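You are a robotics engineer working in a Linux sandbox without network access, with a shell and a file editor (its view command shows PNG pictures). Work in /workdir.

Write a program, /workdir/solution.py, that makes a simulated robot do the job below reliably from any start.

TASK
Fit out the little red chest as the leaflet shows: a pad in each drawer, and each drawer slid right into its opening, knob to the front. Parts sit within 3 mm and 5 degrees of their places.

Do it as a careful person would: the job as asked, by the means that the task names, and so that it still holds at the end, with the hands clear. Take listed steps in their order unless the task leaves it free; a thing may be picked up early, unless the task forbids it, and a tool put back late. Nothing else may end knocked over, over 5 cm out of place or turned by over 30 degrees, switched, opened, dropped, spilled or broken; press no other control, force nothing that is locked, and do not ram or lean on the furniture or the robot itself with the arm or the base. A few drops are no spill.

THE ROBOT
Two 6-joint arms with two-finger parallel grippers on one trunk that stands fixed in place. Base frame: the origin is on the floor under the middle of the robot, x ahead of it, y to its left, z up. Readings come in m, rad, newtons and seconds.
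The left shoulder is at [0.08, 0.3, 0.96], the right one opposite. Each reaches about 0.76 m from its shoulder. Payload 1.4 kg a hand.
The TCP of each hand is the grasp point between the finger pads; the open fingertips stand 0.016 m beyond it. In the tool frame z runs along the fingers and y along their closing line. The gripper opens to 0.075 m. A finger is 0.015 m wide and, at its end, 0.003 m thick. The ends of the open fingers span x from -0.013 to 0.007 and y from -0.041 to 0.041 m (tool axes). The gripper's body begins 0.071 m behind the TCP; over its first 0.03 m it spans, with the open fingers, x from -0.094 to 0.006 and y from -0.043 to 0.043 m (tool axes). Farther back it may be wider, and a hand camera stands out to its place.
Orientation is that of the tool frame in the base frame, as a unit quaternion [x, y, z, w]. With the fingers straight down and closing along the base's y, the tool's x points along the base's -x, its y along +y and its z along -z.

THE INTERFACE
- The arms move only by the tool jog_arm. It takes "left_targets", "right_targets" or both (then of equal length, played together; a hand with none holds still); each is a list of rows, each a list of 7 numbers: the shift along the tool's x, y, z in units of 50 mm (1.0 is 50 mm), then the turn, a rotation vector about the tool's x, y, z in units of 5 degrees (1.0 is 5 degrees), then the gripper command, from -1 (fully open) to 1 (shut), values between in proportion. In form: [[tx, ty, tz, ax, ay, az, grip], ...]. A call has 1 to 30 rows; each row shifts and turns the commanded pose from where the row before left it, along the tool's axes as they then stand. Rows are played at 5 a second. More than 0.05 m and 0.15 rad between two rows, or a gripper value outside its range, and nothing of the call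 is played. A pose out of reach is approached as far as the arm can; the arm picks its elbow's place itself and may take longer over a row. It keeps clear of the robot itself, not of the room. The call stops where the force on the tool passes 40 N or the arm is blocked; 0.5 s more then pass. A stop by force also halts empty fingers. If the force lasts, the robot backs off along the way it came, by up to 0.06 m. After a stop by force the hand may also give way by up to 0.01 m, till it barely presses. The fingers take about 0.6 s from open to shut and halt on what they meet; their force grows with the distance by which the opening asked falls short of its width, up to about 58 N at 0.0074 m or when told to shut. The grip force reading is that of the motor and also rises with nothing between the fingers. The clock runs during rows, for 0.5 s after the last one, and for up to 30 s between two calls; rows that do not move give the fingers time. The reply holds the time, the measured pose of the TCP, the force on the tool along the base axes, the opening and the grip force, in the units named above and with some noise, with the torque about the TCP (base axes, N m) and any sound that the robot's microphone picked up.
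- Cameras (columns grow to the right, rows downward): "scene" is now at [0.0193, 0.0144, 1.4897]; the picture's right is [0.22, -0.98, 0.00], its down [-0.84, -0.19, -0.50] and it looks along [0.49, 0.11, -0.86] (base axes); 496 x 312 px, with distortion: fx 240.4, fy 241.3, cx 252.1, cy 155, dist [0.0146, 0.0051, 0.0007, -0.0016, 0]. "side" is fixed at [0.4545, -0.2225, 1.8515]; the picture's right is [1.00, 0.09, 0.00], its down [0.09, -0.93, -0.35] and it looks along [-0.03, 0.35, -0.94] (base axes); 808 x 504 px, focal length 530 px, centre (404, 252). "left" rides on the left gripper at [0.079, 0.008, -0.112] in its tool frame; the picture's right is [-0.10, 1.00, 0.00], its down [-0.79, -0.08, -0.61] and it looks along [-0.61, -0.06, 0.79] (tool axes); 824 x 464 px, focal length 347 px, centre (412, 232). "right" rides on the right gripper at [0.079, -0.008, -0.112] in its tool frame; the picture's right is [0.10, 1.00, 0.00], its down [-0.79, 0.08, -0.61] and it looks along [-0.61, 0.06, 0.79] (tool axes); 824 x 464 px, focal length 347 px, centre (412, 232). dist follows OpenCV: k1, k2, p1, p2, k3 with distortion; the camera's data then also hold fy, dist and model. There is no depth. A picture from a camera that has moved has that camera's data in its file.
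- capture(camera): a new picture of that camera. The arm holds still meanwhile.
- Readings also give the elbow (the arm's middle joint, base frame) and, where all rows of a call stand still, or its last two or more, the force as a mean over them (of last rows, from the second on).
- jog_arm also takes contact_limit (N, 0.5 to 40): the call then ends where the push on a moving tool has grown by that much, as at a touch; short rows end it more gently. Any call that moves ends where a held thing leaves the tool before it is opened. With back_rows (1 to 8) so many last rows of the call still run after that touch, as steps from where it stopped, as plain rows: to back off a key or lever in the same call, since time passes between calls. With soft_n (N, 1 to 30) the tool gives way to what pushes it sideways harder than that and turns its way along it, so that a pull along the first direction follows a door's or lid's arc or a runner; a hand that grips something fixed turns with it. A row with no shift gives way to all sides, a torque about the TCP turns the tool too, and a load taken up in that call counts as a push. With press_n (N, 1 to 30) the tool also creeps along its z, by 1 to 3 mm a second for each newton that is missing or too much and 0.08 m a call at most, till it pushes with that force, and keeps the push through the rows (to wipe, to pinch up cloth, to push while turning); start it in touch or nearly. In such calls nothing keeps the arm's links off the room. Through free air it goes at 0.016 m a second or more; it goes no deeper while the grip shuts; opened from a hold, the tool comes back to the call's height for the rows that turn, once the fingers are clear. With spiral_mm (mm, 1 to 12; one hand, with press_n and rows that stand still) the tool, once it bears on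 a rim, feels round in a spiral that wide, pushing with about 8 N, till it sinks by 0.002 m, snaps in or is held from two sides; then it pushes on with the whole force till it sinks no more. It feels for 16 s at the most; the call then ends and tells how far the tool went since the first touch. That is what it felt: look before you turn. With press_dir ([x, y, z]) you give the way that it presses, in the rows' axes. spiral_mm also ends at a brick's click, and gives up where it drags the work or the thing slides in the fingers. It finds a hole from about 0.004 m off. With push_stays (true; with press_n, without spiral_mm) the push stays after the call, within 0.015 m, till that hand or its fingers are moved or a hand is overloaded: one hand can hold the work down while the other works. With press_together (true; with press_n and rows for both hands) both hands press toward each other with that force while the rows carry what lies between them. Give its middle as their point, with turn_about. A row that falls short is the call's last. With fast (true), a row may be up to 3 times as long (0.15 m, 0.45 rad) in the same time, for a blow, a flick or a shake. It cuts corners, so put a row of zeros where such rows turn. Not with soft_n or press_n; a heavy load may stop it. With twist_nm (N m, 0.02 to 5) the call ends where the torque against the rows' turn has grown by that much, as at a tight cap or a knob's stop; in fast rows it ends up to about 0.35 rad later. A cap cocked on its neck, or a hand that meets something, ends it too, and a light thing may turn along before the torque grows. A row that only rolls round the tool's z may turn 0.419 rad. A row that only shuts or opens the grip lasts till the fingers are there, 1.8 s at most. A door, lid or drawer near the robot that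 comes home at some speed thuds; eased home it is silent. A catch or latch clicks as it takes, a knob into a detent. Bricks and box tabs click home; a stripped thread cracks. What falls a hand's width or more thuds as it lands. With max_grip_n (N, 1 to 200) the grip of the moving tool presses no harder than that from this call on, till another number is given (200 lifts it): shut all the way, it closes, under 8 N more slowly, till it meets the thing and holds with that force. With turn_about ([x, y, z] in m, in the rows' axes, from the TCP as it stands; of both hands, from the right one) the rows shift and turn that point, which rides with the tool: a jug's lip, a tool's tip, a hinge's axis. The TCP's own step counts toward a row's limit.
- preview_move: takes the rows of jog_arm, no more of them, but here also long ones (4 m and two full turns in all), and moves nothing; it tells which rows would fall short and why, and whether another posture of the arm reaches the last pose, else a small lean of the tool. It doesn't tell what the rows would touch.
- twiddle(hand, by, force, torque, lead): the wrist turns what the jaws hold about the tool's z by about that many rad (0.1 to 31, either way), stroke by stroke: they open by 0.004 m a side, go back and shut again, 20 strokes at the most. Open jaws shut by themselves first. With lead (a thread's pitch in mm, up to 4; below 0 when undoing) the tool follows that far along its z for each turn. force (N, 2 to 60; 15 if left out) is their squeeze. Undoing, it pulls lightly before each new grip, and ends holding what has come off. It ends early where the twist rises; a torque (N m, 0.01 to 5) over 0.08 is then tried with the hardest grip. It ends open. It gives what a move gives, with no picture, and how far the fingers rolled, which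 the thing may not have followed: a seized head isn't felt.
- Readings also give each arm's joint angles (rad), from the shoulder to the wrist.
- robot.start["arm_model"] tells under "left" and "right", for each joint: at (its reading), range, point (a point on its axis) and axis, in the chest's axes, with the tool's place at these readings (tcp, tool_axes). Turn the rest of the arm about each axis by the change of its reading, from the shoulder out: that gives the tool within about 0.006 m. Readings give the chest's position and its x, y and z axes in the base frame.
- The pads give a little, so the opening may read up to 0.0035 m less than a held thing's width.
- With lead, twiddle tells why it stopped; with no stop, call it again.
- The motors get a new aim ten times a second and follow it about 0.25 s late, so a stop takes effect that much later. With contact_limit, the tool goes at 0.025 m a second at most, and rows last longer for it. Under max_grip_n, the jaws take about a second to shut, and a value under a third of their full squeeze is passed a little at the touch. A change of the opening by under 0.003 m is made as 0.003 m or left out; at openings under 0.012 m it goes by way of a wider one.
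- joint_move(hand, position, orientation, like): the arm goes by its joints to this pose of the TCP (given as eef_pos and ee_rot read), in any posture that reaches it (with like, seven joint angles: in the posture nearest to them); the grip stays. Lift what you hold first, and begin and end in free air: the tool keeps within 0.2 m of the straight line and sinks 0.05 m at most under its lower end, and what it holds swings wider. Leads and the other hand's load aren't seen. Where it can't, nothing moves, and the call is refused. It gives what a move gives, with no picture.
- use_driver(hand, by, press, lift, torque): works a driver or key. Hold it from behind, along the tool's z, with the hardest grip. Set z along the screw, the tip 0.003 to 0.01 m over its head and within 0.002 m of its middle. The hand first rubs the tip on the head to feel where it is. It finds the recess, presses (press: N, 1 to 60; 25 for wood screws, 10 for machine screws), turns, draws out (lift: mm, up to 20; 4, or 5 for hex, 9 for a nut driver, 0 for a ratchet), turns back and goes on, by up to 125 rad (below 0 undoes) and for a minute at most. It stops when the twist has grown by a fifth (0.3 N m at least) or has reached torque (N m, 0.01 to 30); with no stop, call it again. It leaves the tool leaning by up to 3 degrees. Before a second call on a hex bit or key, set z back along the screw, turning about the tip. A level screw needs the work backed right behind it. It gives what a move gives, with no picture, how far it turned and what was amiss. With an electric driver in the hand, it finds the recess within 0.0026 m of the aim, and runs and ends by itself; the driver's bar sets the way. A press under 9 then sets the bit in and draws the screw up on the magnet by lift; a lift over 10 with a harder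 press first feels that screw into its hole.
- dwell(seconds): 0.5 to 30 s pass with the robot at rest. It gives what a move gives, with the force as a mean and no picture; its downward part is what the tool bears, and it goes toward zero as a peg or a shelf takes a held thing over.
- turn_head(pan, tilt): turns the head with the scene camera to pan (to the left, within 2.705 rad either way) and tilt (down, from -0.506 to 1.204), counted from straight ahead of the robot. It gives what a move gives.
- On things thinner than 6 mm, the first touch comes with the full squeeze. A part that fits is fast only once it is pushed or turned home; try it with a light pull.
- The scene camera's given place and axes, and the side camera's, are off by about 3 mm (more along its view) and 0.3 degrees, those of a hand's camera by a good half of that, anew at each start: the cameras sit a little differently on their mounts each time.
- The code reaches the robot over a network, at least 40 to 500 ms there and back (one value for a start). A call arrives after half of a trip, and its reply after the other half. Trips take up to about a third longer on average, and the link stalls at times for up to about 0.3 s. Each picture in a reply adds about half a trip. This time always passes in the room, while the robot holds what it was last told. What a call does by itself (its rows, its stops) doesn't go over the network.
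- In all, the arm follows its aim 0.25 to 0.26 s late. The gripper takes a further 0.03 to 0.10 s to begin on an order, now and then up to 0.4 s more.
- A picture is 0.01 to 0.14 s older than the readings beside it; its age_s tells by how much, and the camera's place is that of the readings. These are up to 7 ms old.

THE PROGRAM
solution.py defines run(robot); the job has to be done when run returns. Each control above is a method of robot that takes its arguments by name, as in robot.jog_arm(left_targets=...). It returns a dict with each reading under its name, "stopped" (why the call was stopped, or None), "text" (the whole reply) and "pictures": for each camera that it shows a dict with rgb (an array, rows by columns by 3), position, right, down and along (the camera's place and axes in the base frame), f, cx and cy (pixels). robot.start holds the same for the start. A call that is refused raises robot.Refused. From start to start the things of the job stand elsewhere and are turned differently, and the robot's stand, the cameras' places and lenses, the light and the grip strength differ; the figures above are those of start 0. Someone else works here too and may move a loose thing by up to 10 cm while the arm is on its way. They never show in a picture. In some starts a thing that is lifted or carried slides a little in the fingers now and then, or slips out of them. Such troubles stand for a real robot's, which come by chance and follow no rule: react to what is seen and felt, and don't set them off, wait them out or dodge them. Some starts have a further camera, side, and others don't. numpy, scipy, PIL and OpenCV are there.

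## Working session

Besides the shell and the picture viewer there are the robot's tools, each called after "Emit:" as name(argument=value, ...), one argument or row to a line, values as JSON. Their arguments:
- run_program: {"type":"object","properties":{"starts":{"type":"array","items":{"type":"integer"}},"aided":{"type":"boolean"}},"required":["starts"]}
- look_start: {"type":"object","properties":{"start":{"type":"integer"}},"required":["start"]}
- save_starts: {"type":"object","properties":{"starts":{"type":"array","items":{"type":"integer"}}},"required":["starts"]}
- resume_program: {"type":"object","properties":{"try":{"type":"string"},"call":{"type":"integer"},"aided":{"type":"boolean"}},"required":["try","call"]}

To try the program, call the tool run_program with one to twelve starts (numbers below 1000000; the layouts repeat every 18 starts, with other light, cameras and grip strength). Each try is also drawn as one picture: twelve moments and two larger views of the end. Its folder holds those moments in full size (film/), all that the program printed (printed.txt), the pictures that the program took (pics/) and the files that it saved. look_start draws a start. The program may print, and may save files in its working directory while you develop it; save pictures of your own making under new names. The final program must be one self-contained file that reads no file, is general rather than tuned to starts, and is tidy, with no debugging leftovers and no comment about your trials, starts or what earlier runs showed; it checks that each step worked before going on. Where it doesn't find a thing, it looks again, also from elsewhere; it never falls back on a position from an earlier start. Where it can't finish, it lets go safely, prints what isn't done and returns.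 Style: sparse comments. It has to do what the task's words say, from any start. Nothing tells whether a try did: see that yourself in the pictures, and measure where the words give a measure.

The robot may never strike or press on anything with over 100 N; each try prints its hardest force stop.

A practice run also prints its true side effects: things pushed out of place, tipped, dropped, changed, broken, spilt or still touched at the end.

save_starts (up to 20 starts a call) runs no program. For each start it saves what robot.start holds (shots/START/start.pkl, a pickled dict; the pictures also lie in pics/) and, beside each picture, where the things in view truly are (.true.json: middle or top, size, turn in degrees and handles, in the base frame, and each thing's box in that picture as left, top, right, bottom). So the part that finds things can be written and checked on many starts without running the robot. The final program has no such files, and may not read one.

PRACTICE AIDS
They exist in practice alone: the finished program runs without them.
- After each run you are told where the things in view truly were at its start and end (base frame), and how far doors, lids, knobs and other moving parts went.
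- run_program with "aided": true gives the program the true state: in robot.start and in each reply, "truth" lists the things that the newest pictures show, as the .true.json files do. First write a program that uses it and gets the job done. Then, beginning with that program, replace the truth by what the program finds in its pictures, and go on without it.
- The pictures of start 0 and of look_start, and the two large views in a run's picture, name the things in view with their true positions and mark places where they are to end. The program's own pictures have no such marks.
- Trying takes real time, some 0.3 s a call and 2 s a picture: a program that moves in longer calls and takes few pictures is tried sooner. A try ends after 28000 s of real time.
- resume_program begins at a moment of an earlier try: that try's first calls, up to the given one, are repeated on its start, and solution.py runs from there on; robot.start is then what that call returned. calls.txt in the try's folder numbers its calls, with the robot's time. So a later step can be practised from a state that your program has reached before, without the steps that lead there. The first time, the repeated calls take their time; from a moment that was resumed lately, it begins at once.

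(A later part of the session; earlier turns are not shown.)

```bash
cd /workdir; cat src/c_view.py
```

```text
# ---------------------------------------------------------------- pictures

# One finger, with y counted outward from its inner face, and the gripper's body (tool frame).
FINGER = np.array([[3, 0, 16], [-9, 0, 16], [3, 2, 16], [-9, 2, 16], [-23, 0, 1], [-54, 0, -43],
                   [-60, 0, -67], [3, 25, -50], [3, 26, -67], [4, 0, -67], [-50, 25, -60]]) / 1000
BODY = grid((-0.094, 0.004), (-0.045, 0.045), (-0.0605, -0.1))
BEAM = grid((-0.05, 0.157), (-0.412, 0.412), (0.8, 0.89))


class View:
    """A picture with its colours taken relative to the table's grey."""

    def __init__(self, picture, camera, solids, spot, grey=np.full(3, 140.0)):
        self.move(camera)
        self.f = np.array([picture["f"], picture.get("fy", picture["f"])])
        self.centre = np.array([picture["cx"], picture["cy"]]) - 0.5
        rgb = np.asarray(picture["rgb"])[..., :3].astype(np.float32)
        if picture.get("dist") is not None:
            K = np.array([[self.f[0], 0, self.centre[0]], [0, self.f[1], self.centre[1]], [0, 0, 1]])
            rgb = cv2.undistort(rgb, K, np.asarray(picture["dist"], float))
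        self.size = rgb.shape[:2]
        self.open = self.beside(solids, 2)
        self.grey = self.table_grey(rgb, spot, np.log(grey * np.sqrt(140 / grey.mean())))
        self.rgb = rgb / self.grey
        # Overexposure clips red first, which would turn cream greenish.
        red, green, blue = np.moveaxis(self.rgb, 2, 0)
        red += ramp(rgb[..., 0], 246, 252) * np.maximum(green + 0.4 * (green - blue) - red, 0)
        self.maps = {}

    def move(self, camera):
        self.T, self.origin = camera, camera[:3, 3]

    def beside(self, solids, margin=0):
        """Mask of the pixels that none of these convex solids covers."""
        hidden = np.zeros(self.size, np.uint8)
        for points in solids:
            outline = np.round(np.clip(self.project(points), -9999, 9999)).astype(np.int32)
            cv2.fillConvexPoly(hidden, cv2.convexHull(outline), 1)
        return 1 - cv2.dilate(hidden, np.ones((2 * margin + 1,) * 2, np.uint8)).astype(np.float32)

    def project(self, points):
        local = (points - self.origin) @ self.T[:3, :3]
        return local[..., :2] / np.maximum(local[..., 2:], 0.005) * self.f + self.centre

    def rays(self, pixels):
        xy = (pixels - self.centre) / self.f
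        return np.concatenate([xy, np.ones_like(xy[..., :1])], -1) @ self.T[:3, :3].T

    @staticmethod
    def sample(image, pixels):
        count = pixels.size // 2
        rows = np.zeros((count // 1000 + 1, 1000, 2), np.float32)
        rows.reshape(-1, 2)[:count] = np.clip(pixels.reshape(-1, 2), -9, 9999)
        values = cv2.remap(image, rows, None, cv2.INTER_LINEAR)
        return values.reshape((-1,) + image.shape[2:])[:count].reshape(pixels.shape[:-1] + image.shape[2:])

    def table_grey(self, rgb, spot, usual):
        steps = np.linspace(-0.16, 0.16, 40)
        pixels = self.project(grid(steps + spot[0], steps + spot[1], [TABLE]))
        logs = np.log(self.sample(rgb, pixels)[self.sample(self.open, pixels) > 0.99] + 1)
        middle = usual
        for width in (0.13, 0.1, 0.08, 0.08):
            off = logs - middle
            light = off.sum(1) / 3
            weight = np.exp(-(light / 0.35) ** 2 - ((off - light[:, None]) ** 2).sum(1) / width ** 2)
            middle = (weight @ logs + 15 * usual) / (weight.sum() + 15)
        return np.exp(middle).astype(np.float32)

    def likeness(self, colour):
        if colour not in self.maps:
            self.maps[colour] = likeness(cv2.GaussianBlur(self.rgb, (0, 0), 0.6), colour)
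        return self.maps[colour]


def ramp(value, zero, one):
    return np.clip((value - zero) / (one - zero), 0, 1)


def likeness(rgb, colour):
    """How much each pixel looks like that colour, from 0 to 1."""
    light = rgb.mean(-1)
    tint = (rgb - light[..., None]) / (light[..., None] + 0.15)
    strength = np.linalg.norm(tint, axis=-1)
    if colour == "table":
        return ramp(light, 0.35, 0.55) * ramp(light, 1.45, 1.2) * ramp(strength, 0.075, 0.04)
    if colour == "black":
        return ramp(light, 0.62, 0.42) * ramp(strength, 0.25, 0.12)
    if colour == "lining":
        return ramp(light, 1.0, 1.3) * ramp(strength, 0.16, 0.07)
    hue = np.mean(COLOURS[colour], 0).astype(np.float32)
    hue -= hue.mean()
    along = tint @ (hue / np.linalg.norm(hue))
    pure = along - 1.3 * np.sqrt(np.maximum(strength ** 2 - along ** 2, 0))
    if colour == "cream":
        return ramp(pure, 0.02, 0.07) * ramp(along, 0.36, 0.26) * ramp(light, 0.5, 1.0)
    full = {"red": 0.3, "gold": 0.4, "yellow": 0.19, "purple": 0.08}.get(colour, 0.14)
    return ramp(pure, 0.15 * full, full)


def tones(rgb):
    light = rgb.mean(-1, keepdims=True) + 0.15
    return np.log(light[..., 0]), (rgb + 0.15 - light) / light


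def edge_matches(view, items, reach):
    """Samples of the first item's edges, with the shifts (px) at which the picture shows such an edge."""
    shape, T = SHAPES[items[0][0]], items[0][1]
    points = apply(T, shape.edge)
    pixels = view.project(points)
    along = view.project(points + 0.001 * shape.edge_along @ T[:3, :3].T) - pixels
    along /= np.linalg.norm(along, axis=1, keepdims=True) + 1e-9
    normal = along[:, ::-1] * (1, -1)
    beside = pixels[:, None] + np.array([[-1.5], [-0.3], [0.3], [1.5]]) * normal[:, None]
    drawn = cast(view.origin, view.rays(beside).reshape(-1, 3), items)[1].reshape(-1, 4, 3)
    keep = (view.sample(view.open, beside).min(1) > 0.99) & (abs(drawn[:, 1] - drawn[:, 2]).max(1) > 0.06)
    keep &= (abs(drawn[:, 0] - drawn[:, 3]).max(1) > 0.06)
    keep &= cast(view.origin, points - view.origin, items)[0] > 0.998
    points, pixels, normal, along, drawn = (a[keep] for a in (points, pixels, normal, along, drawn))

    steps = np.arange(-reach - 2.25, reach + 2.5, 0.5)
    line = pixels[:, None] + steps[:, None] * normal[:, None]
    shown = sum(view.sample(view.rgb, line + t * along[:, None]) for t in (-2, -1, 0, 1, 2)) / 5
    slope = np.linalg.norm(shown[:, 3:] + shown[:, 2:-1] - shown[:, 1:-2] - shown[:, :-3], axis=2)
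    before, peak, after = slope[:, 1:-3], slope[:, 2:-2], slope[:, 3:-1]
    light, tint = tones(shown)
    wanted_light, wanted_tint = tones(drawn[:, [0, 3]])
    slack = 0.025 + 0.38 * np.linalg.norm(wanted_tint, axis=2).max(1, keepdims=True) + 0.06 * np.exp(-light)
    misfit = 0.0
    for i, part in enumerate((slice(0, -7), slice(7, None))):
        misfit += ((tint[:, part] - wanted_tint[:, i, None]) ** 2).sum(2) / slack[:, part] ** 2
        misfit += (light[:, part] - wanted_light[:, i, None]) ** 2 / 1.45 ** 2
    tone, wanted = (np.dstack([a, 10 * b]) for a, b in ((light, tint), (wanted_light, wanted_tint)))
    wanted = np.diff(wanted, axis=1)
    size = np.linalg.norm(wanted, axis=2) + 1e-9
    step = np.maximum(((tone[:, 7:] - tone[:, :-7]) * wanted).sum(2) / size, 1e-9)
    sharpness = peak / np.exp(light[:, 3:-4]) + 1e-9
    strength = 1 / (1 + misfit ** 2) / (1 + ((0.18 + 0.12 * size) / step) ** 2) / (1 + (0.135 / sharpness) ** 2)
    strength *= (peak > before) & (peak >= after) & (view.sample(view.open, line)[:, 3:-4] > 0.99)
    shifts = steps[3:-4] + 0.25 + 0.25 * (after - before) / np.maximum(2 * peak - before - after, 1e-9)
    best = np.argsort(-strength, axis=1)[:, :2 + reach // 5]
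    return points, normal, np.take_along_axis(shifts, best, 1), np.take_along_axis(strength, best, 1)


ROUGH = (0.008, 0.008, 0.006, 0.04, 0.04, 0.08)
NEAR = (0.003, 0.003, 0.003, 0.025, 0.025, 0.03)
LEVEL = (0.006, 0.006, 0.001, 0.005, 0.005, 0.08)
TILTED = (0.008, 0.008, 0.008, 0.15, 0.15, 0.1)
GRIPPED = (0.0008, 0.001, 0.001, 0.02, 0.008, 0.008)
SLIPPED = (0.0015, 0.006, 0.006, 0.12, 0.015, 0.015)
DRAWN = (0.0008, 0.008, 0.0008, 0.008, 0.003, 0.008)
GUESSES = np.random.default_rng(0).normal(size=(2500, 6)) * np.linspace(0, 1.2, 2500)[:, None]
SCANS = np.vstack([np.kron(np.linspace(-2.7, 2.7, 37)[:, None], np.eye(6)), 0.4 * GUESSES[::5]])


def fit(view, thing, start, others, spread):
    """Pose at which the thing's edges lie on the picture's, the share of them that do, and its scatter.

    spread tells how far off the start may be, along and about the thing's own axes.
    """
    T, middle = start, shift(z=SHAPES[thing.kind].height / 2)
    stiffness = np.diag(1 / np.square(spread))
    scale = view.f[0] / np.linalg.norm(start[:3, 3] - view.origin)
    wide = int(np.clip(2.5 * scale * max(spread[:3]), 6, 45))
    for reach, guesses, widths in ((wide, GUESSES, (3, 2.2, 1.6, 1.2)), (wide, SCANS, (2.5, 1.8, 1.2)),
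                                   (8, 0.3 * GUESSES[::5], (2, 1.4, 1.0)), (3, GUESSES[:1], (1.0, 0.7, 0.6))):
        points, normal, shifts, strength = edge_matches(view, thing.items(T) + others, reach)
        if len(points) < 15:
            return T, 0.0, np.array(spread)
        frame = T @ middle
        axes, pixels = frame[:3, :3].T, view.project(points)
        moves = list(axes) + [np.cross(a, points - frame[:3, 3]) for a in axes]
        J = np.stack([((view.project(points + 1e-4 * m) - pixels) * normal).sum(1) for m in moves], 1) / 1e-4
        drift = to_vector(inv(start @ middle) @ frame)

        def votes(changes, width, part=slice(None)):
            misses = (shifts[part] - (changes @ J[part].T)[..., None]).astype(np.float32) / width
            return strength[part] * np.exp(-0.5 * np.minimum(misses ** 2, 50))

        changes = guesses * spread
        changes = changes[np.argsort(-votes(changes, 3.5, slice(0, None, 3)).max(2).sum(1))[:16]]
        for width in np.repeat(widths, 2):
            vote = votes(changes, width)
            total = vote.sum(2)
            target = (vote * shifts).sum(2) / (total + 1e-9)
            weight = total / (total + 0.3) / (0.8 + width) ** 2
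            certainty = (J.T * weight[:, None]) @ J + stiffness
            changes = np.linalg.solve(certainty, ((weight * target) @ J - stiffness @ drift)[..., None])[..., 0]
        best = np.argmax(vote.max(2).sum(1) - 0.5 * (((changes + drift) / spread) ** 2).sum(1))
        T = frame @ from_vector(changes[best]) @ inv(middle)
    support = np.mean(total[best] / (total[best] + 0.1))
    return T, support, np.sqrt(np.diag(np.linalg.inv(certainty[best])))


def refit(view, thing, start, others, narrow, wide):
    """A fit close to the start, unless one farther off is clearly better."""
    close = fit(view, thing, start, others, narrow)
    far = fit(view, thing, close[0], others, wide)
    return far if far[1] > max(close[1] + 0.07, 0.4) else close


# ---------------------------------------------------------------- searching a picture

LEAFLET_LEAN = 0.44
LEAFLET_SIZE = (0.42, 0.293)


def box_probes(half, low, high):
    """Points on a box's sides, and just outside its outline, each with the way it must face."""
    sides, outside = [], []
    for axis, s in itertools.product((0, 1), (-1, 1)):
        normal = s * np.eye(3)[axis]
        for t in np.linspace(-0.8, 0.8, 5):
            foot = normal * half[axis] + t * half[1 - axis] * np.eye(3)[1 - axis]
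            sides += [np.r_[foot + UP * (low + (high - low) * h), normal] for h in (0.25, 0.75)]
            outside += [np.r_[foot + 0.006 * normal, normal],
                        np.r_[foot + 0.006 * normal + UP * high, -normal]]
    return np.array(sides), np.array(outside)


def upward(points):
    return np.hstack([points, np.tile(UP, (len(points), 1))])


def probes(kind):
    """Groups of (colour, weight, points) that tell whether a thing stands at a place."""
    if kind == "leaflet":
        def board(u, v):
            return upward(apply(rx(np.pi / 2 - LEAFLET_LEAN), grid(u, v, [0.0])))
        red = np.vstack([board(np.linspace(0.09, 0.17, 4), np.linspace(0.04, 0.085, 3)),
                         board(np.linspace(-0.185, -0.135, 3), np.linspace(0.155, 0.195, 3))])
        white = np.vstack([board(np.linspace(-0.2, 0.2, 12), [0.008]), board([-0.11, 0.06, 0.2], [0.04, 0.08]),
                           board(np.linspace(0.08, 0.2, 4), [0.27])])
        return [("red", 0.5, red), ("red", -0.5, white), ("lining", 0.5, white),
                ("lining", -0.5, upward(grid(np.linspace(-0.2, 0.2, 12), [-0.012], [0.0])))]
    shape = SHAPES[kind]
    (w, d), h = shape.half, shape.height
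    sides, outside = box_probes(shape.half, 0.016 * (kind == "chest"), h)
    top = upward(grid(np.linspace(-w, w, 4) * 0.8, np.linspace(-d, d, 6) * 0.85, [h]))
    sides = np.vstack([sides, top * (1, 1, 0, 1, 1, -1)])
    if kind in DRAWERS:
        rim = upward(np.vstack([grid((0.0015 - w, w - 0.0015), np.linspace(-d, d, 8) * 0.9, [h]),
                                grid(np.linspace(-w, w, 5) * 0.9, (0.0015 - d, d - 0.0015), [h])]))
        inner = top * (0.7, 0.8, 1, 1, 1, 1)
        return [(kind, 1.0, np.vstack([rim, sides])), (kind, -0.6, inner), (kind, -0.5, outside),
                ("table", 0.15, outside), ("lining", 0.2, inner)]
    colour = "red" if kind == "chest" else kind
    return [(colour, 0.75, np.vstack([top, sides])), (colour, -0.6, outside), ("table", 0.35, outside)]


PROBES = {kind: probes(kind) for kind in ("chest", "leaflet", *DRAWERS, *PADS)}


def rate(view, kind, places, visible, perch=pose()):
    """How well the picture shows the thing at each place (x, y, yaw), lifted and tilted by perch."""
    c, s = np.cos(places[:, 2:]), np.sin(places[:, 2:])
    total = np.zeros(len(places))
    for colour, weight, probe in PROBES[kind]:
        (x, y, z), (nx, ny, nz) = apply(perch, probe[:, :3]).T, perch[:3, :3] @ probe[:, 3:].T
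        points = np.stack([c * x - s * y + places[:, :1], s * x + c * y + places[:, 1:2], z + TABLE + 0 * c], -1)
        sight = view.origin - points
        facing = (c * nx - s * ny) * sight[..., 0] + (s * nx + c * ny) * sight[..., 1] + nz * sight[..., 2]
        facing = np.clip(3 * facing / np.linalg.norm(sight, axis=-1), 0, 1)
        pixels = view.project(points)
        seen = facing * view.sample(visible, pixels)
        count = np.maximum(seen.sum(1), (0.55 if weight > 0 else 0.2) * facing.sum(1) + 1e-6)
        total += weight * (seen * view.sample(view.likeness(colour), pixels)).sum(1) / count
    return total


def search(view, kind, spots, visible, count, perch=pose()):
    """The best places for the thing among the spots (x, y), as (score, pose), best first."""
    shown = view.likeness(PROBES[kind][0][0]) * visible
    if kind == "leaflet":
        yaws = np.arange(0, 2 * np.pi, 0.15)
    else:
        top = grid(*[np.linspace(-0.6, 0.6, 7) * SHAPES[kind].half.max()] * 2, [SHAPES[kind].height + perch[2, 3]])
        around = np.c_[spots, np.full(len(spots), TABLE)][:, None] + top
        spots = spots[view.sample(shown, view.project(around)).mean(1) > (0.04 if kind in DRAWERS else 0.2)]
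        yaws = np.arange(0, np.pi, np.pi / 10)
    if not len(spots):
        return []
    places = np.array([(x, y, yaw) for x, y in spots for yaw in yaws])
    scores = np.concatenate([rate(view, kind, part, visible, perch)
                             for part in np.array_split(places, len(places) // 2000 + 1)])
    found = []
    steps = grid(*[(-1, 0, 1)] * 3) * (1, 1, 4 if kind == "leaflet" else 20)
    while len(found) < count and scores.max() > 0.25:
        best = places[scores.argmax()]
        scores[(np.linalg.norm(places[:, :2] - best[:2], axis=1) < 0.03)
               & (abs(np.sin(places[:, 2] - best[2])) < 0.7)] = 0
        for size in (0.005, 0.005, 0.003, 0.002, 0.001):
            rated = rate(view, kind, best + size * steps, visible, perch)
            best = best + size * steps[rated.argmax()]
        found.append((rated.max(), on_table(*best) @ perch))
    return sorted(found, key=lambda f: -f[0])


def knob_lead(view, drawer, others):
    """How much more the picture speaks for the knob at the drawer's front than at its back."""
    def evidence(T):
        points = apply(T, grid((-0.003, 0, 0.003), (-0.0585, -0.0555), (0.0195,)))
        pixels = view.project(points)
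        seen = cast(view.origin, points - view.origin, drawer.items(T) + others)[0] > 0.97
        return np.mean(seen * view.sample(view.open, pixels) * (view.sample(view.likeness("gold"), pixels) - 0.2))

    return evidence(drawer.T) - evidence(turned(drawer.T))


def lodgings():
    """Poses of a pad in a drawer's frame: seated, then caught on the rim at an end or a side."""
    found = [shift(z=0.003)]
    for quarter in range(4):
        wall, half = ((0.042, 0.0415), (0.025, 0.0245))[quarter % 2]
        tilt, over = grid(np.linspace(0, 0.8, 9), np.linspace(0.002, half, 6)).T
        over, tilt = (a[(2 * half - over) * np.sin(tilt) < 0.03] for a in (over, tilt))
        turn = rz(quarter * np.pi / 2)
        found += list(turn @ shift(0, wall, 0.03) @ rx(tilt) @ shift(y=over - half) @ inv(turn))
    return np.array(found)


LODGINGS = lodgings()
SEATED = LODGINGS[0]


def lodging(view, drawer, kind):
    """How a pad of that kind lies in the drawer, by its outline in the picture; None if there is none."""
    spots = grid(np.arange(-0.06, 0.06, 0.002), np.arange(-0.09, 0.09, 0.002), [0.03])
    rays = apply(drawer.T, spots) - view.origin
    pixels = view.project(rays + view.origin)
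    seen = view.sample(view.open, pixels)
    walls = cast(view.origin, rays, [(drawer.kind, drawer.T)])[0]
    covered = [(abs(spots[:, :2]) < (0.0245, 0.0415)).all(1)]
    covered += [cast(view.origin, rays, [(kind, T)])[0] < walls for T in drawer.T @ LODGINGS[1:]]
    scores = np.array(covered) @ (seen * (view.sample(view.likeness(kind), pixels) - 0.45)) / (covered[0] @ seen + 1)
    note('    lodging %.2f' % scores[0], scores[1:].argmax() + 1, '%.2f' % scores[1:].max(), 'seen %.2f' % (covered[0] @ seen / covered[0].sum()))
    scores[0] += 0.06
    return LODGINGS[scores.argmax()] if scores.max() > 0.0 else None


def overlap(view, items):
    """How well the first item's colour fills its outline in the picture, and keeps within it."""
    kind, T = items[0]
    pixels = view.project(corners(kind, T, 0.006)).clip(0, view.size[::-1])
    pixels = grid(*np.linspace(pixels.min(0), pixels.max(0), 36).T)
    colour = PROBES[kind][0][0]
    drawn = likeness(cast(view.origin, view.rays(pixels), items)[1], colour) > 0.5
    shown, seen = (view.sample(image, pixels) for image in (view.likeness(colour), view.open))
    return np.minimum(drawn, shown) @ seen / (np.maximum(drawn, shown) @ seen + 20)


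def locate_fallen(view, thing, visible, others):
    """The pose of a part round its last place, where it may lie on its side, on another thing or against it."""
    (w, d), spots = SHAPES[thing.kind].half, thing.last[:2, 3] + grid(*[np.linspace(-0.096, 0.096, 17)] * 2)
    perches = [shift(z=height) for height in (0, 0.027, 0.091)]
    perches += [shift(z=d * np.sin(abs(tilt))) @ rx(tilt) for tilt in (-0.75, -0.5, -0.25, 0.25, 0.5, 0.75)]
    perches += [shift(z=w * np.sin(abs(tilt))) @ ry(tilt) for tilt in (-1.57, -1.1, -0.7, 0.7, 1.1, 1.57)]
    starts = [T for perch in perches for _, T in search(view, thing.kind, spots, visible, 2, perch)]
    best, found = 0.95, None
    for start in starts + [thing.last] * askew(thing.last):
        T, support, _ = fit(view, thing, facing(start, thing.last), others, TILTED if askew(start) else ROUGH)
        if support > 0.4 and (score := support + overlap(view, thing.items(T) + others) - 0.08 * askew(T)) > best:
            best, found = score, T
    return found
```

```bash
cd /workdir; cat src/g_observer.py
```

```text
# ---------------------------------------------------------------- getting about and looking

HEAD = ((0.0, 1.05), (0.55, 1.0), (-0.55, 1.0), (0.0, 0.8))
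STANDS = grid(np.arange(-0.04, 0.13, 0.02), (0, -0.04, 0.04, -0.08, 0.08), (0.02, 0.04, 0.06, 0.09, 0.13),
              (0, -0.25, 0.25, -0.5))
SWAYS = np.vstack([grid((0, 0.04, -0.04, 0.08, -0.08, 0.14, -0.14), [0], [0]),
                   grid(np.linspace(-0.21, 0.21, 15), np.linspace(-0.09, 0.09, 7), np.linspace(-0.06, 0.06, 5))])
SWAYS = SWAYS @ np.sin(np.outer((1, 2, 3), np.linspace(0, np.pi, 9)))
MOUTHS = np.vstack([apply(home(cell), grid((-0.012, 0, 0.012), [-0.045], (0.012, 0.02))) for cell in range(4)])
CROSS = np.vstack([grid([0], [FRONT], np.linspace(0.025, 0.08, 8)), grid(np.linspace(-0.05, 0.05, 12), [FRONT], [0.0535])])


class Observer:
    """Keeps the map of the table, and moves the hands through it."""

    def __init__(self, robot):
        self.robot, self.world = robot, World()
        self.arms, self.busy = [Arm(robot, name) for name in SIDE], None
        self.front_known = False
        self.random, self.setbacks, self.stuck = np.random.default_rng(0), 0, 0

    def whim(self, shape):
        """Small random costs, so that what has failed isn't tried the same way again."""
        return self.random.uniform(0, 0.12 * min(self.setbacks, 4), shape)

    def space(self, arm, q):
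        """Clearance of the arm and its load at each row of joint readings."""
        balls = arm.balls(q, arm.opening)
        if arm.load:
            balls = np.concatenate([balls, placed(arm.forward(q) @ arm.held, outline(arm.load.kind))], -2)
        return np.minimum(self.world.clearance(balls), self.world.headroom(balls))

    def routes(self, arm, goal):
        """Rows of joint readings that lead to the goal: up, across with some sway, and down."""
        ends = arm.forward(np.array([arm.q, goal]))
        chord = (ends[1] - ends[0])[:3, 3] + 0.02 * np.cross(UP, ends[0, :3, 3] - arm.base)
        aside = np.cross(UP, chord) / np.linalg.norm(chord[:2])
        sways, routes = pose(p=SWAYS[..., None] * aside), []
        if arm.load:
            places = sways @ arm.forward(np.linspace(arm.q, goal, 9)) @ arm.held
            places = np.concatenate([np.linspace(places[:, i], places[:, i + 1], 3, axis=1) for i in range(8)], 1)
            toll = 3 + 10 * self.world.overhang(arm.load.kind, places[:, 1:])
            cost = (gap(places[:, :-1], places[:, 1:])[0] * toll).sum(1)
            sways = sways[np.union1d(np.argsort(cost)[:8], np.arange(7))]
        for height in TABLE + np.array([0.0, 0.06, 0.08, 0.11, 0.14, 0.19, 0.26, 0.34]):
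            first, last = arm.nearest(raised(ends, np.maximum(height - ends[:, 2, 3], 0)))
            poses = arm.forward(np.linspace(first, last, 9))
            poses[:, 2, 3] = np.linspace(poses[0, 2, 3], poses[-1, 2, 3], 9)
            routes += [[arm.q, first, *arm.nearest(sway @ poses)[1:-1], last, goal]
                       for sway in (sways if arm.load else sways[:7])]
        return np.array(routes)

    def travel(self, arm, goal):
        """Take the arm to these joint readings by a clear way, with its load kept low and over the bare table."""
        if self.busy not in (None, arm):
            self.park(self.busy)
        self.busy = arm
        routes = self.routes(arm, goal)
        q = np.concatenate([np.linspace(routes[:, i], routes[:, i + 1], 5, axis=1) for i in range(10)], 1)
        space, poses = np.array([self.space(arm, row) for row in q]), arm.forward(q)
        way, angle = gap(poses[:, :-1], poses[:, 1:])
        wanted = np.minimum(*[space[0, i] + 0.15 * gap(poses, poses[0, i])[0] for i in (0, -1)]).clip(0, 0.028)
        toll = 1 + (np.maximum(wanted - space, 0) / 0.003) ** 2
        if arm.load:
            toll += 20 * (poses[..., 2, 3] - TABLE) + 10 * self.world.overhang(arm.load.kind, poses @ arm.held)
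        cost = ((way + 0.05 * angle) * toll[:, 1:]).sum(1)
        cost[space.min(1) < min(0.006, space[0, 0] - 0.002, space[0, -1] - 0.002)] = np.inf
        if cost.min() == np.inf:
            raise Trouble(f"no clear way for the {arm.name} arm")
        for corners in np.split(routes[cost.argmin(), 1:], (1, -1)):
            if abs(corners[-1] - arm.q).max() > 0.02:
                arm.follow(corners, STEADY if arm.load else FAST)

    def park(self, arm):
        self.travel(arm, PARK)
        arm.park()
        self.busy = None

    def head_view(self, pan, tilt):
        self.robot.turn_head(pan=pan, tilt=tilt)
        picture = self.robot.capture(camera="scene")["pictures"]["scene"]
        return View(picture, camera_pose(picture), [BEAM] + (self.busy.solids() if self.busy else []), (0.45, 0))

    def in_view(self, view, thing):
        """The share of the thing's top that the picture can show."""
        shape = SHAPES[thing.kind]
        points = apply(thing.T, grid(*np.linspace(-shape.half, shape.half, 5).T, [shape.height]))
        clear = cast(view.origin, points - view.origin, self.world.items(thing))[0] > 1
        return np.mean(clear * view.sample(view.open, view.project(points)))

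    def review(self, view):
        """Take off the map what the head should see but doesn't."""
        gone = []
        for thing in self.world.things():
            if self.in_view(view, thing) > 0.7 and not askew(thing.T):
                T, support, _ = fit(view, thing, flat(thing.T), self.world.items(thing), LEVEL)
                score = rate(view, thing.kind, np.array([[*T[:2, 3], yaw_of(T)]]), view.open)[0]
                if support + score < 1.1 or np.any(np.array(gap(T, thing.T)) > (0.006, 0.07)):
                    gone.append(thing)
        for thing in gone:
            thing.lose()

    def missing(self):
        loads = [arm.load for arm in self.arms]
        return [thing for thing in [self.world.chest] + self.world.parts if thing.T is None and thing not in loads]

    def locate(self, view, thing, visible, others, spread):
        """The thing's pose, if the picture shows it standing on the table."""
        world, spots, found = self.world, self.world.spots(thing), None
        if spread is ROUGH:
            spots = spots[np.linalg.norm(spots - view.origin[:2], axis=1) < 0.3]
        best = {"black": 1.4, "cream": 1.15}.get(thing.kind, 0.85) - 0.08 * min(self.stuck, 4)
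        for score, start in search(view, thing.kind, spots, visible, 5):
            T, support, _ = fit(view, thing, start if thing.last is None else facing(start, thing.last), others, spread)
            if world.ground is not None and world.footing(thing.kind, flat(T)[None])[0] == 0:
                score -= 0.4
            sure = spread is LEVEL or min(support, overlap(view, thing.items(T) + others)) > 0.4
            if sure and score + support > best and support > 0.3 * (thing.kind == "cream"):
                best, found = score + support, T
        return found

    def find(self, view, spread):
        """Look in this picture for all that is missing from the map."""
        world = self.world
        for thing in self.missing():
            solids = [corners(other.kind, other.T) for other in world.things()]
            if world.leaflet is not None and thing is not world.chest:
                solids.append(corners("leaflet", world.leaflet))
            T = self.locate(view, thing, view.open * view.beside(solids), world.items(), spread)
            if T is not None:
                thing.T = flat(T)
                if thing is world.chest and thing.last is not None and gap(T, thing.last)[1] > 0.9:
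                    self.front_known = False
                if thing.kind in DRAWERS and knob_lead(view, thing, world.items(thing)) < -0.1:
                    thing.T = turned(thing.T)

    def find_fallen(self, view, thing):
        """Look in this picture from the hand for a part that may have come down on another, or in its drawer."""
        world = self.world
        twins = [corners(*item) for item in world.items() if item[0] == thing.kind]
        thing.T = locate_fallen(view, thing, view.open * view.beside(twins), world.items())
        for drawer, kind in zip(world.drawers, PADS):
            if kind == thing.kind and drawer.T is not None and not drawer.inside:
                middle = apply(inv(drawer.T) @ (thing.last if thing.T is None else thing.T), (0, 0, 0.011))[0]
                if np.all(abs(middle) < ((0.06, 0.08, 1) if thing.T is None else (0.02, 0.03, 0.037))):
                    if (place := lodging(view, drawer, kind)) is not None:
                        drawer.inside = [(kind, place)]
                        return world.parts.remove(thing)

    def seek(self, thing):
        """Look with a hand where the head can't see well: where the thing was, behind the chest, near and far."""
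        world = self.world
        spots = [T[:2, 3] * share for T, share in ((thing.last, 1), (world.chest.T, 1.15)) if T is not None]
        for spot in spots + list(grid((0.24, 0.55), (0.2, -0.2))):
            if thing not in self.missing():
                break
            points = grid(*np.linspace(spot - 0.06, spot + 0.06, 5).T, [TABLE + 0.02])
            _, q, arm = self.vantage(np.r_[spot, TABLE + 0.1], np.linspace(-2, 2, 7), points, world.items())
            if q is not None:
                self.travel(arm, q)
                view = arm.look()
                if thing in world.parts and thing.last is not None and spot is spots[0]:
                    self.find_fallen(view, thing)
                self.find(view, ROUGH)

    def glimpse(self, view, thing):
        """The place on the bare table where the picture shows the most of the thing's colour."""
        known = view.beside([corners(*item, 0.008) for item in self.world.items()])
        shown = cv2.blur(view.likeness(PROBES[thing.kind][0][0]) * view.open * known, (15, 15))
        spots = GROUND[self.world.ground.ravel() > 0.025]
        shown = view.sample(shown, view.project(np.c_[spots, np.full(len(spots), TABLE + 0.02)]))
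        return on_table(*spots[shown.argmax()], 0.0)

    def survey(self):
        """Bring the map up to date, looking from elsewhere for what the head doesn't show at once."""
        world = self.world
        for angles in HEAD:
            view = self.head_view(*angles)
            if world.leaflet is None:
                spots = grid(np.arange(0.4, 1.0, 0.025), np.arange(-0.6, 0.6, 0.025))
                found = search(view, "leaflet", spots, view.open, 2)
                world.leaflet = found[0][1] if found and found[0][0] > 0.45 else None
            if angles == HEAD[0]:
                self.review(view)
                overview = view
            self.find(view, LEVEL)
            if not self.missing():
                break
        if world.ground is None:
            self.review(overview)
            if world.things():
                world.map_ground(overview)
                self.find(overview, LEVEL)
        for thing in self.missing():
            self.seek(thing)
            if thing in self.missing() and world.ground is not None:
                thing.last = self.glimpse(overview, thing)
        if self.missing():
            raise NoWay("can't find these parts: " + ", ".join(thing.kind for thing in self.missing()))

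    def viewpoint(self, arm, near, points, hidden_by):
        """Cost and joint readings of the place by the tool pose near that best shows these points."""
        back, aside, up, lean = STANDS.T
        steps = apply(rz(np.arctan2(-near[0, 1], near[1, 1])), np.c_[-back, aside, up])
        poses = pose(p=steps) @ near @ ry(-lean)
        q, slack = arm.joints(poses)
        window, clear = arm.window(round(arm.opening, 2))
        local = apply(inv(poses), points)
        shown = 1.5 * window.sample(clear, window.project(local))
        sight = (poses @ arm.mount)[:, :3, 3] - points.mean(0)
        distance = np.linalg.norm(sight, axis=1)
        cost = 1.5 * distance + 0.6 * np.maximum(0.55 - sight[:, 2] / distance, 0)
        cost += 1.2 * gap(poses, near)[0] + abs(lean) / 4 + self.whim(cost.shape)
        if arm.load:
            cost += 0.12 * self.world.overhang(arm.load.kind, poses @ arm.held) + up
        best = np.argsort(cost - shown.mean(1) + 9 * (slack < 0.04))[:150]
        best = best[(slack[best] > 0.04) & (self.space(arm, q[best]) > 0.014)][:60]
        for i in best:
            eye = (poses[i] @ arm.mount)[:3, 3]
            cost[i] -= np.mean(shown[i] * (cast(eye, points - eye, hidden_by + arm.carried(poses[i]))[0] > 0.99))
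        return min(((cost[i], q[i]) for i in best), key=lambda option: option[0], default=(np.inf, None))

    def vantage(self, spot, yaws, points, hidden_by):
        """Cost, joint readings and arm of the best look at the points round a spot, along one of the yaws."""
        nears = pose(p=spot) @ rz(yaws) @ shift(-0.06) @ tool(0, 0.3)
        return min(((*self.viewpoint(arm, near, points, hidden_by), arm) for arm in self.arms for near in nears),
                   key=lambda option: option[0])

    def measure(self, arm, view, thing):
        """Set the thing's pose, and the arm's offsets, by this picture from the hand."""
        others = self.world.items(thing) + arm.carried(arm.pose)
        twins = [corners(*item) for item in others if item[0] == thing.kind]
        spots = thing.T[:2, 3] + grid(*[np.linspace(-0.11, 0.11, 23)] * 2)
        found = search(view, thing.kind, spots, view.open * view.beside(twins), 2)
        starts = [thing.T] + [facing(T, thing.T) for _, T in found]
        starts += [pose(thing.T[:3, :3], T[:3, 3]) for T in starts[1:2] if gap(T, thing.T)[1] > 0.15]
        T, support, scatter = max((fit(view, thing, T, others, ROUGH) for T in starts), key=lambda f: f[1])
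        if support < 0.65:
            T, support, scatter = refit(view, thing, T, others, NEAR, ROUGH)
        if support < 0.45:
            thing.lose()
            if thing in self.world.parts:
                self.find_fallen(view, thing)
            raise Trouble(f"the {thing.kind} part isn't where it was")
        mapped, thing.T = thing.T, arm.learn(T, flat(thing.T), scatter)
        view.move(arm.pose @ arm.mount)
        if np.any(np.array(gap(mapped, thing.T)) > (0.02, 0.25)):
            raise Trouble(f"the {thing.kind} part has moved")

    def inspect(self, arm, thing, near):
        """Measure a thing with the hand close to where it is going to work on it."""
        points = apply(thing.T, SHAPES[thing.kind].edge[::9])
        cost, q = self.viewpoint(arm, near, points, self.world.items(thing))
        if q is None:
            raise Trouble(f"the {arm.name} hand can't get a look at the {thing.kind} part")
        self.travel(arm, q)
        view = arm.look()
        self.measure(arm, view, thing)
        return view

    def find_front(self):
        """Look at one of the chest's long faces from close by, to tell its front from its back."""
        chest, options = self.world.chest, []
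        for T in (chest.T, turned(chest.T)):
            yaws = yaw_of(T) + np.pi / 2 + np.array((0, 0.6, -0.6, 1.0, -1.0))
            points = apply(T, np.vstack([MOUTHS + (0, 0.008, 0), SHAPES["chest"].edge[::40]]))
            hidden_by = [("chest", T)] + self.world.items(chest)
            options.append((*self.vantage(apply(T, (0, FRONT, 0.05))[0], yaws, points, hidden_by), T))
        cost, q, arm, T = min(options, key=lambda option: option[0])
        if q is None:
            raise Trouble("no hand can get a look at the chest")
        self.travel(arm, q)
        view, chest.T = arm.look(), turned(T)
        self.measure(arm, view, chest)
        pixels = [view.project(apply(turned(chest.T), points)) for points in (MOUTHS, CROSS)]
        mouths, cross = (np.log(view.sample(view.rgb, p)[view.sample(view.open, p) > 0.99] + 0.03) for p in pixels)
        if min(len(mouths), len(cross)) < 8:
            raise Trouble("too little of the chest's face is in view")
        contrast = np.median(abs(mouths - np.median(cross, 0)).max(1))
        note('    contrast', contrast, len(mouths), len(cross))
        if contrast > 0.5:
            chest.T = turned(chest.T)
            self.measure(arm, view, chest)
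        self.front_known = True
```

```bash
cd /workdir; cat src/h_handler.py
```

```text
# ---------------------------------------------------------------- handling

class Handler(Observer):
    """The single actions. Each measures first, checks what it did, and raises Trouble if that is amiss."""

    def reach(self, arm, T):
        q, slack = arm.joints(T)
        if slack < 0:
            raise Trouble(f"out of the {arm.name} arm's reach")
        self.travel(arm, q)

    def holding(self, arm):
        least, most = (0.024, 0.05) if arm.load.kind in PADS else (0.051, 0.059)
        return least < arm.opening < most

    def regard(self, arm, view):
        """Find the load between the fingers anew, as it may have slid."""
        load, others = arm.load.squeezed(arm.opening), self.world.items()
        fits = [refit(view, load, arm.pose @ arm.held, others, GRIPPED, SLIPPED)]
        if fits[0][1] < 0.33:
            fits += [fit(view, load, arm.pose @ ry(swing) @ arm.held, others, SLIPPED) for swing in (0.2, -0.2)]
        T, support, _ = max(fits, key=lambda f: f[1] * len(edge_matches(view, load.items(f[0]) + others, 3)[0]))
        if support < 0.28 or not self.holding(arm):
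            raise Trouble(f"the {arm.load.kind} part isn't held as it should be")
        arm.held = inv(arm.pose) @ T

    def release(self, arm, T):
        """Open the fingers; their load is then taken to be at T."""
        thing, arm.load = arm.load, None
        arm.grip(OPENING[thing.kind] - 0.004)
        thing.T = T

    def withdraw(self, arm, height=0.04):
        arm.follow([arm.nearest(raised(arm.pose, height))], SLOW)

    def pick(self, arm, thing, grasp):
        arm.grip(OPENING[thing.kind])
        view = self.inspect(arm, thing, thing.T @ grasp)
        if thing.kind in DRAWERS and knob_lead(view, thing, self.world.items(thing)) < -0.15:
            thing.T = turned(thing.T)
            raise Trouble(f"the {thing.kind} drawer's knob is at its other end")
        if thing.inside:
            self.check_pad(view, thing)
        above, at = descent(thing.T @ grasp)
        if self.world.clearance(placed(at, hand_balls(arm.opening)), thing) < 0.001:
            raise Trouble(f"no room for the fingers at the {thing.kind} part")
        self.reach(arm, above)
        arm.settle(above, 0.003)
        arm.line([at], SLOW)
        if gap(arm.pose, at)[0] > 0.009:
            raise Trouble(f"the fingers met something at the {thing.kind} part")
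        arm.settle(at, 0.002)
        held = inv(arm.pose) @ thing.T
        arm.grip(0.0)
        arm.load, arm.held = thing, held
        thing.lose()
        if not self.holding(arm):
            self.release(arm, thing.last)
            self.withdraw(arm)
            raise Trouble(f"the fingers missed the {thing.kind} part")
        arm.line([above], SLOW)
        self.regard(arm, arm.look())

    def put(self, arm, place):
        self.reach(arm, raised(place, 0.03) @ inv(arm.held))
        with contextlib.suppress(Trouble):
            self.regard(arm, arm.look())
        if arm.opening < SHUT:
            raise Trouble(f"the {arm.load.kind} part has slipped out")
        arm.line([raised(place, 0.008) @ inv(arm.held)], SLOW)
        arm.line([raised(place, -0.001) @ inv(arm.held)], CREEP, False)
        self.release(arm, flat(arm.pose @ arm.held))
        self.withdraw(arm)

    def let_go(self, arm):
        """Lower the load where it is, for want of a way to a better place."""
        thing, T = arm.load, arm.pose @ arm.held
        with contextlib.suppress(Trouble):
            arm.follow([arm.nearest(raised(arm.pose, TABLE - corners(thing.kind, T)[:, 2].min()))], CREEP, False)
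        self.release(arm, flat(T))
        thing.lose()
        self.withdraw(arm)

    def drag(self, arm, thing, hand, opening, shifts, place):
        """Move a part over the table with the fingertips."""
        arm.grip(opening)
        self.inspect(arm, thing, thing.T @ hand)
        stroke = pose(p=shifts @ flat(thing.T)[:3, :3].T) @ thing.T @ hand
        self.reach(arm, raised(stroke[0], 0.045))
        arm.settle(raised(stroke[0], 0.04), 0.003)
        arm.line([raised(stroke[0], 0.01)], SLOW)
        arm.snags.append(stroke[0])
        stroke = raised(stroke, -0.008 * bool(thing.inside))
        try:
            arm.line(stroke[:1], CREEP, False)
            arm.grip(0.0 if opening > SHUT else SHUT)
            thing.T = place
            arm.line(stroke[1:], 2 * CREEP, False)
        finally:
            arm.grip(opening)
        back = (stroke[0] - stroke[-1])[:3, 3]
        arm.line([pose(p=0.015 * UP + 0.005 * back / np.linalg.norm(back)) @ arm.pose], CREEP, False)
        self.withdraw(arm)

    def topple(self, arm, part, hand):
        """Tip a part that lies on its side back onto its bottom."""
        arm.grip(SHUT)
        way, landing = toppling(part.kind, part.T)
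        above, beside, beyond = way @ hand
        self.reach(arm, above)
        arm.line([beside], SLOW)
        part.T, part.last = None, landing
        arm.line([beyond], 2 * CREEP, False)
        self.withdraw(arm)

    def push(self, arm, stroke, style, count):
        """Push the chest at one spot, the fingers following that spot as it turns."""
        chest, hand, lag = self.world.chest, PUSH_HANDS[stroke, style], 0.014 if HOOKED[style] else 0.004
        arm.grip(SHUT)
        yaw = np.arctan2(*(chest.T[:3, 3] - arm.base)[1::-1])
        self.inspect(arm, chest, pose(p=chest.T[:3, 3]) @ rz(yaw) @ shift(-0.09, 0, 0.07) @ tool(0, 0.3))
        states = chest.T @ pushed(PUSH_TWISTS[stroke], np.linspace(0, count, 4 * count + 1))
        frames = states @ PUSH_FRAMES[stroke]
        self.reach(arm, frames[0] @ shift(-0.016) @ hand)
        arm.line([frames[0] @ shift(-0.002) @ hand], SLOW)
        chest.T = states[len(states) // 2]
        arm.line(frames @ shift(lag) @ hand, 2 * CREEP, False)
        chest.T = states[-1]
        arm.line([frames[-1] @ shift(-0.018) @ hand], SLOW)

    def fill(self, arm, drawer, filling):
        """Set the held pad into the drawer, and see that it lies on the drawer's floor."""
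        pad = arm.load
        self.regard(arm, self.inspect(arm, drawer, drawer.T @ filling[0] @ inv(arm.held)))
        self.reach(arm, drawer.T @ filling[0] @ inv(arm.held))
        self.regard(arm, arm.look())
        path = drawer.T @ filling @ inv(arm.held)
        arm.settle(path[0], 0.002)
        arm.line(path[1:2], SLOW)
        arm.settle(path[1], 0.002)
        arm.line(path[2:], CREEP, False)
        self.release(arm, None)
        for _ in range(4):
            if arm.opening < 0.056:
                arm.grip(0.04)
                arm.line([raised(arm.pose, 0.005)], CREEP, False)
                arm.grip(0.062)
        self.withdraw(arm)
        drawer.inside = [(pad.kind, SEATED)]
        self.world.parts.remove(pad)
        self.check_pad(self.inspect(arm, drawer, path[-1]), drawer)

    def check_pad(self, view, drawer):
        kind = drawer.inside[0][0]
        place = lodging(view, drawer, kind)
        drawer.inside = [] if place is None else [(kind, place)]
        if place is None:
            self.world.parts.append(Thing(kind, last=drawer.T))
        if not drawer.seated():
            raise Trouble(f"the {drawer.kind} drawer's pad isn't seated")

    def tamp(self, arm, drawer, hand):
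        """Stroke a pad that is caught on the rim into its drawer, and press it down."""
        arm.grip(SHUT)
        near = drawer.T @ shift(z=0.05) @ hand
        self.inspect(arm, drawer, near)
        above, *stroke = drawer.T @ tamping(drawer.inside[0][1]) @ hand
        self.reach(arm, above)
        arm.line(stroke, CREEP, False)
        self.withdraw(arm)
        self.check_pad(self.inspect(arm, drawer, near), drawer)

    def sight(self, arm):
        """Measure the chest and the load in one picture; returns the load's pose in the chest's frame."""
        view, chest = arm.look(), self.world.chest
        T, support, _ = refit(view, chest, chest.T, arm.carried(arm.pose), NEAR, ROUGH)
        if support < 0.22:
            raise Trouble("the chest isn't where it was")
        chest.T = T
        self.regard(arm, view)
        return inv(T) @ arm.pose @ arm.held

    def guide(self, arm, stage):
        """Lead the held drawer through these poses in the chest's frame; returns how far its back is off."""
        arm.line(self.world.chest.T @ stage @ inv(arm.held), CREEP, False)
        return ((self.sight(arm) - stage[-1]) @ (0, 0.045, 0, 1))[:3]

    def slide(self, arm, cell, sliding):
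        """Slide the held drawer half way into its cell."""
        world, chest = self.world, self.world.chest
        self.regard(arm, self.inspect(arm, chest, chest.T @ sliding[0] @ inv(arm.held)))
        self.reach(arm, chest.T @ sliding[0] @ inv(arm.held))
        try:
            self.sight(arm)
            arm.line(chest.T @ sliding[1:2] @ inv(arm.held), CREEP, False)
            arm.settle(chest.T @ sliding[1] @ inv(arm.held))
            self.sight(arm)
            miss = self.guide(arm, sliding[2:-1])
            note('    miss', np.round(miss * 1000, 1))
            if np.linalg.norm(miss) > 0.008:
                self.front_known = cell > 0
                raise Trouble(f"the {arm.load.kind} drawer missed its opening")
            to_go = (sliding[-1] - sliding[-2])[1, 3] - miss[1]
            for _ in range(4):
                if to_go > 0.007 and np.hypot(miss[0], miss[2]) < 0.008:
                    step = min(to_go + 0.002, 0.025)
                    miss = self.guide(arm, sliding[-1:] @ shift(y=step - to_go))
                    to_go -= step + miss[1]
                    note('    miss', np.round(miss * 1000, 1), 'to go %.0f' % (1000 * to_go))
            if to_go > 0.02 or np.hypot(miss[0], miss[2]) > 0.006:
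                raise Trouble(f"the {arm.load.kind} drawer jams in its opening")
        except Trouble:
            depth = (inv(sliding[0]) @ inv(chest.T) @ arm.pose @ arm.held)[1, 3]
            arm.line([pose(p=-depth * chest.T[:3, 1]) @ arm.pose], 2 * CREEP, False)
            raise
        self.release(arm, None)
        world.set_in(cell, (home(cell) - sliding[-1])[1, 3] + to_go)
        arm.line([raised(arm.pose, 0.012), pose(p=0.03 * UP - 0.02 * chest.T[:3, 1]) @ arm.pose], SLOW)

    def gauge(self, arm, near):
        """Measure how far the drawers in the chest stand out."""
        world, chest = self.world, self.world.chest
        view = self.inspect(arm, chest, near)
        for i, drawer in enumerate(world.drawers[:len(world.out)]):
            others = [item for item in chest.items() if item[0] not in (drawer.kind, *PADS)]
            T, support, _ = fit(view, drawer, chest.T @ home(i) @ shift(y=-world.out[i]), others, DRAWN)
            if support > 0.3:
                world.set_in(i, -(inv(chest.T @ home(i)) @ T)[1, 3])
            elif world.out[i] > 0.02 and i == len(world.out) - 1:
                T = self.locate(view, drawer, view.open, others, ROUGH)
                if T is not None and not askew(T):
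                    world.take_out(flat(T))
                    raise Trouble(f"the {drawer.kind} drawer has fallen out of its opening")

    def poke(self, arm, cell, style):
        """Push a drawer home by its knob."""
        world, chest = self.world, self.world.chest
        arm.grip(SHUT)
        self.gauge(arm, chest.T @ poking(cell, world.out[cell])[style, 0])
        start, end = chest.T @ poking(cell, world.out[cell])[style]
        self.reach(arm, start)
        arm.settle(start)
        arm.line([end], 1.5 * CREEP, False)
        world.set_in(cell, min(world.out[cell] / 2, 0.002))
        arm.line([pose(p=-0.025 * chest.T[:3, 1]) @ end], SLOW)
        self.gauge(arm, arm.pose)
```

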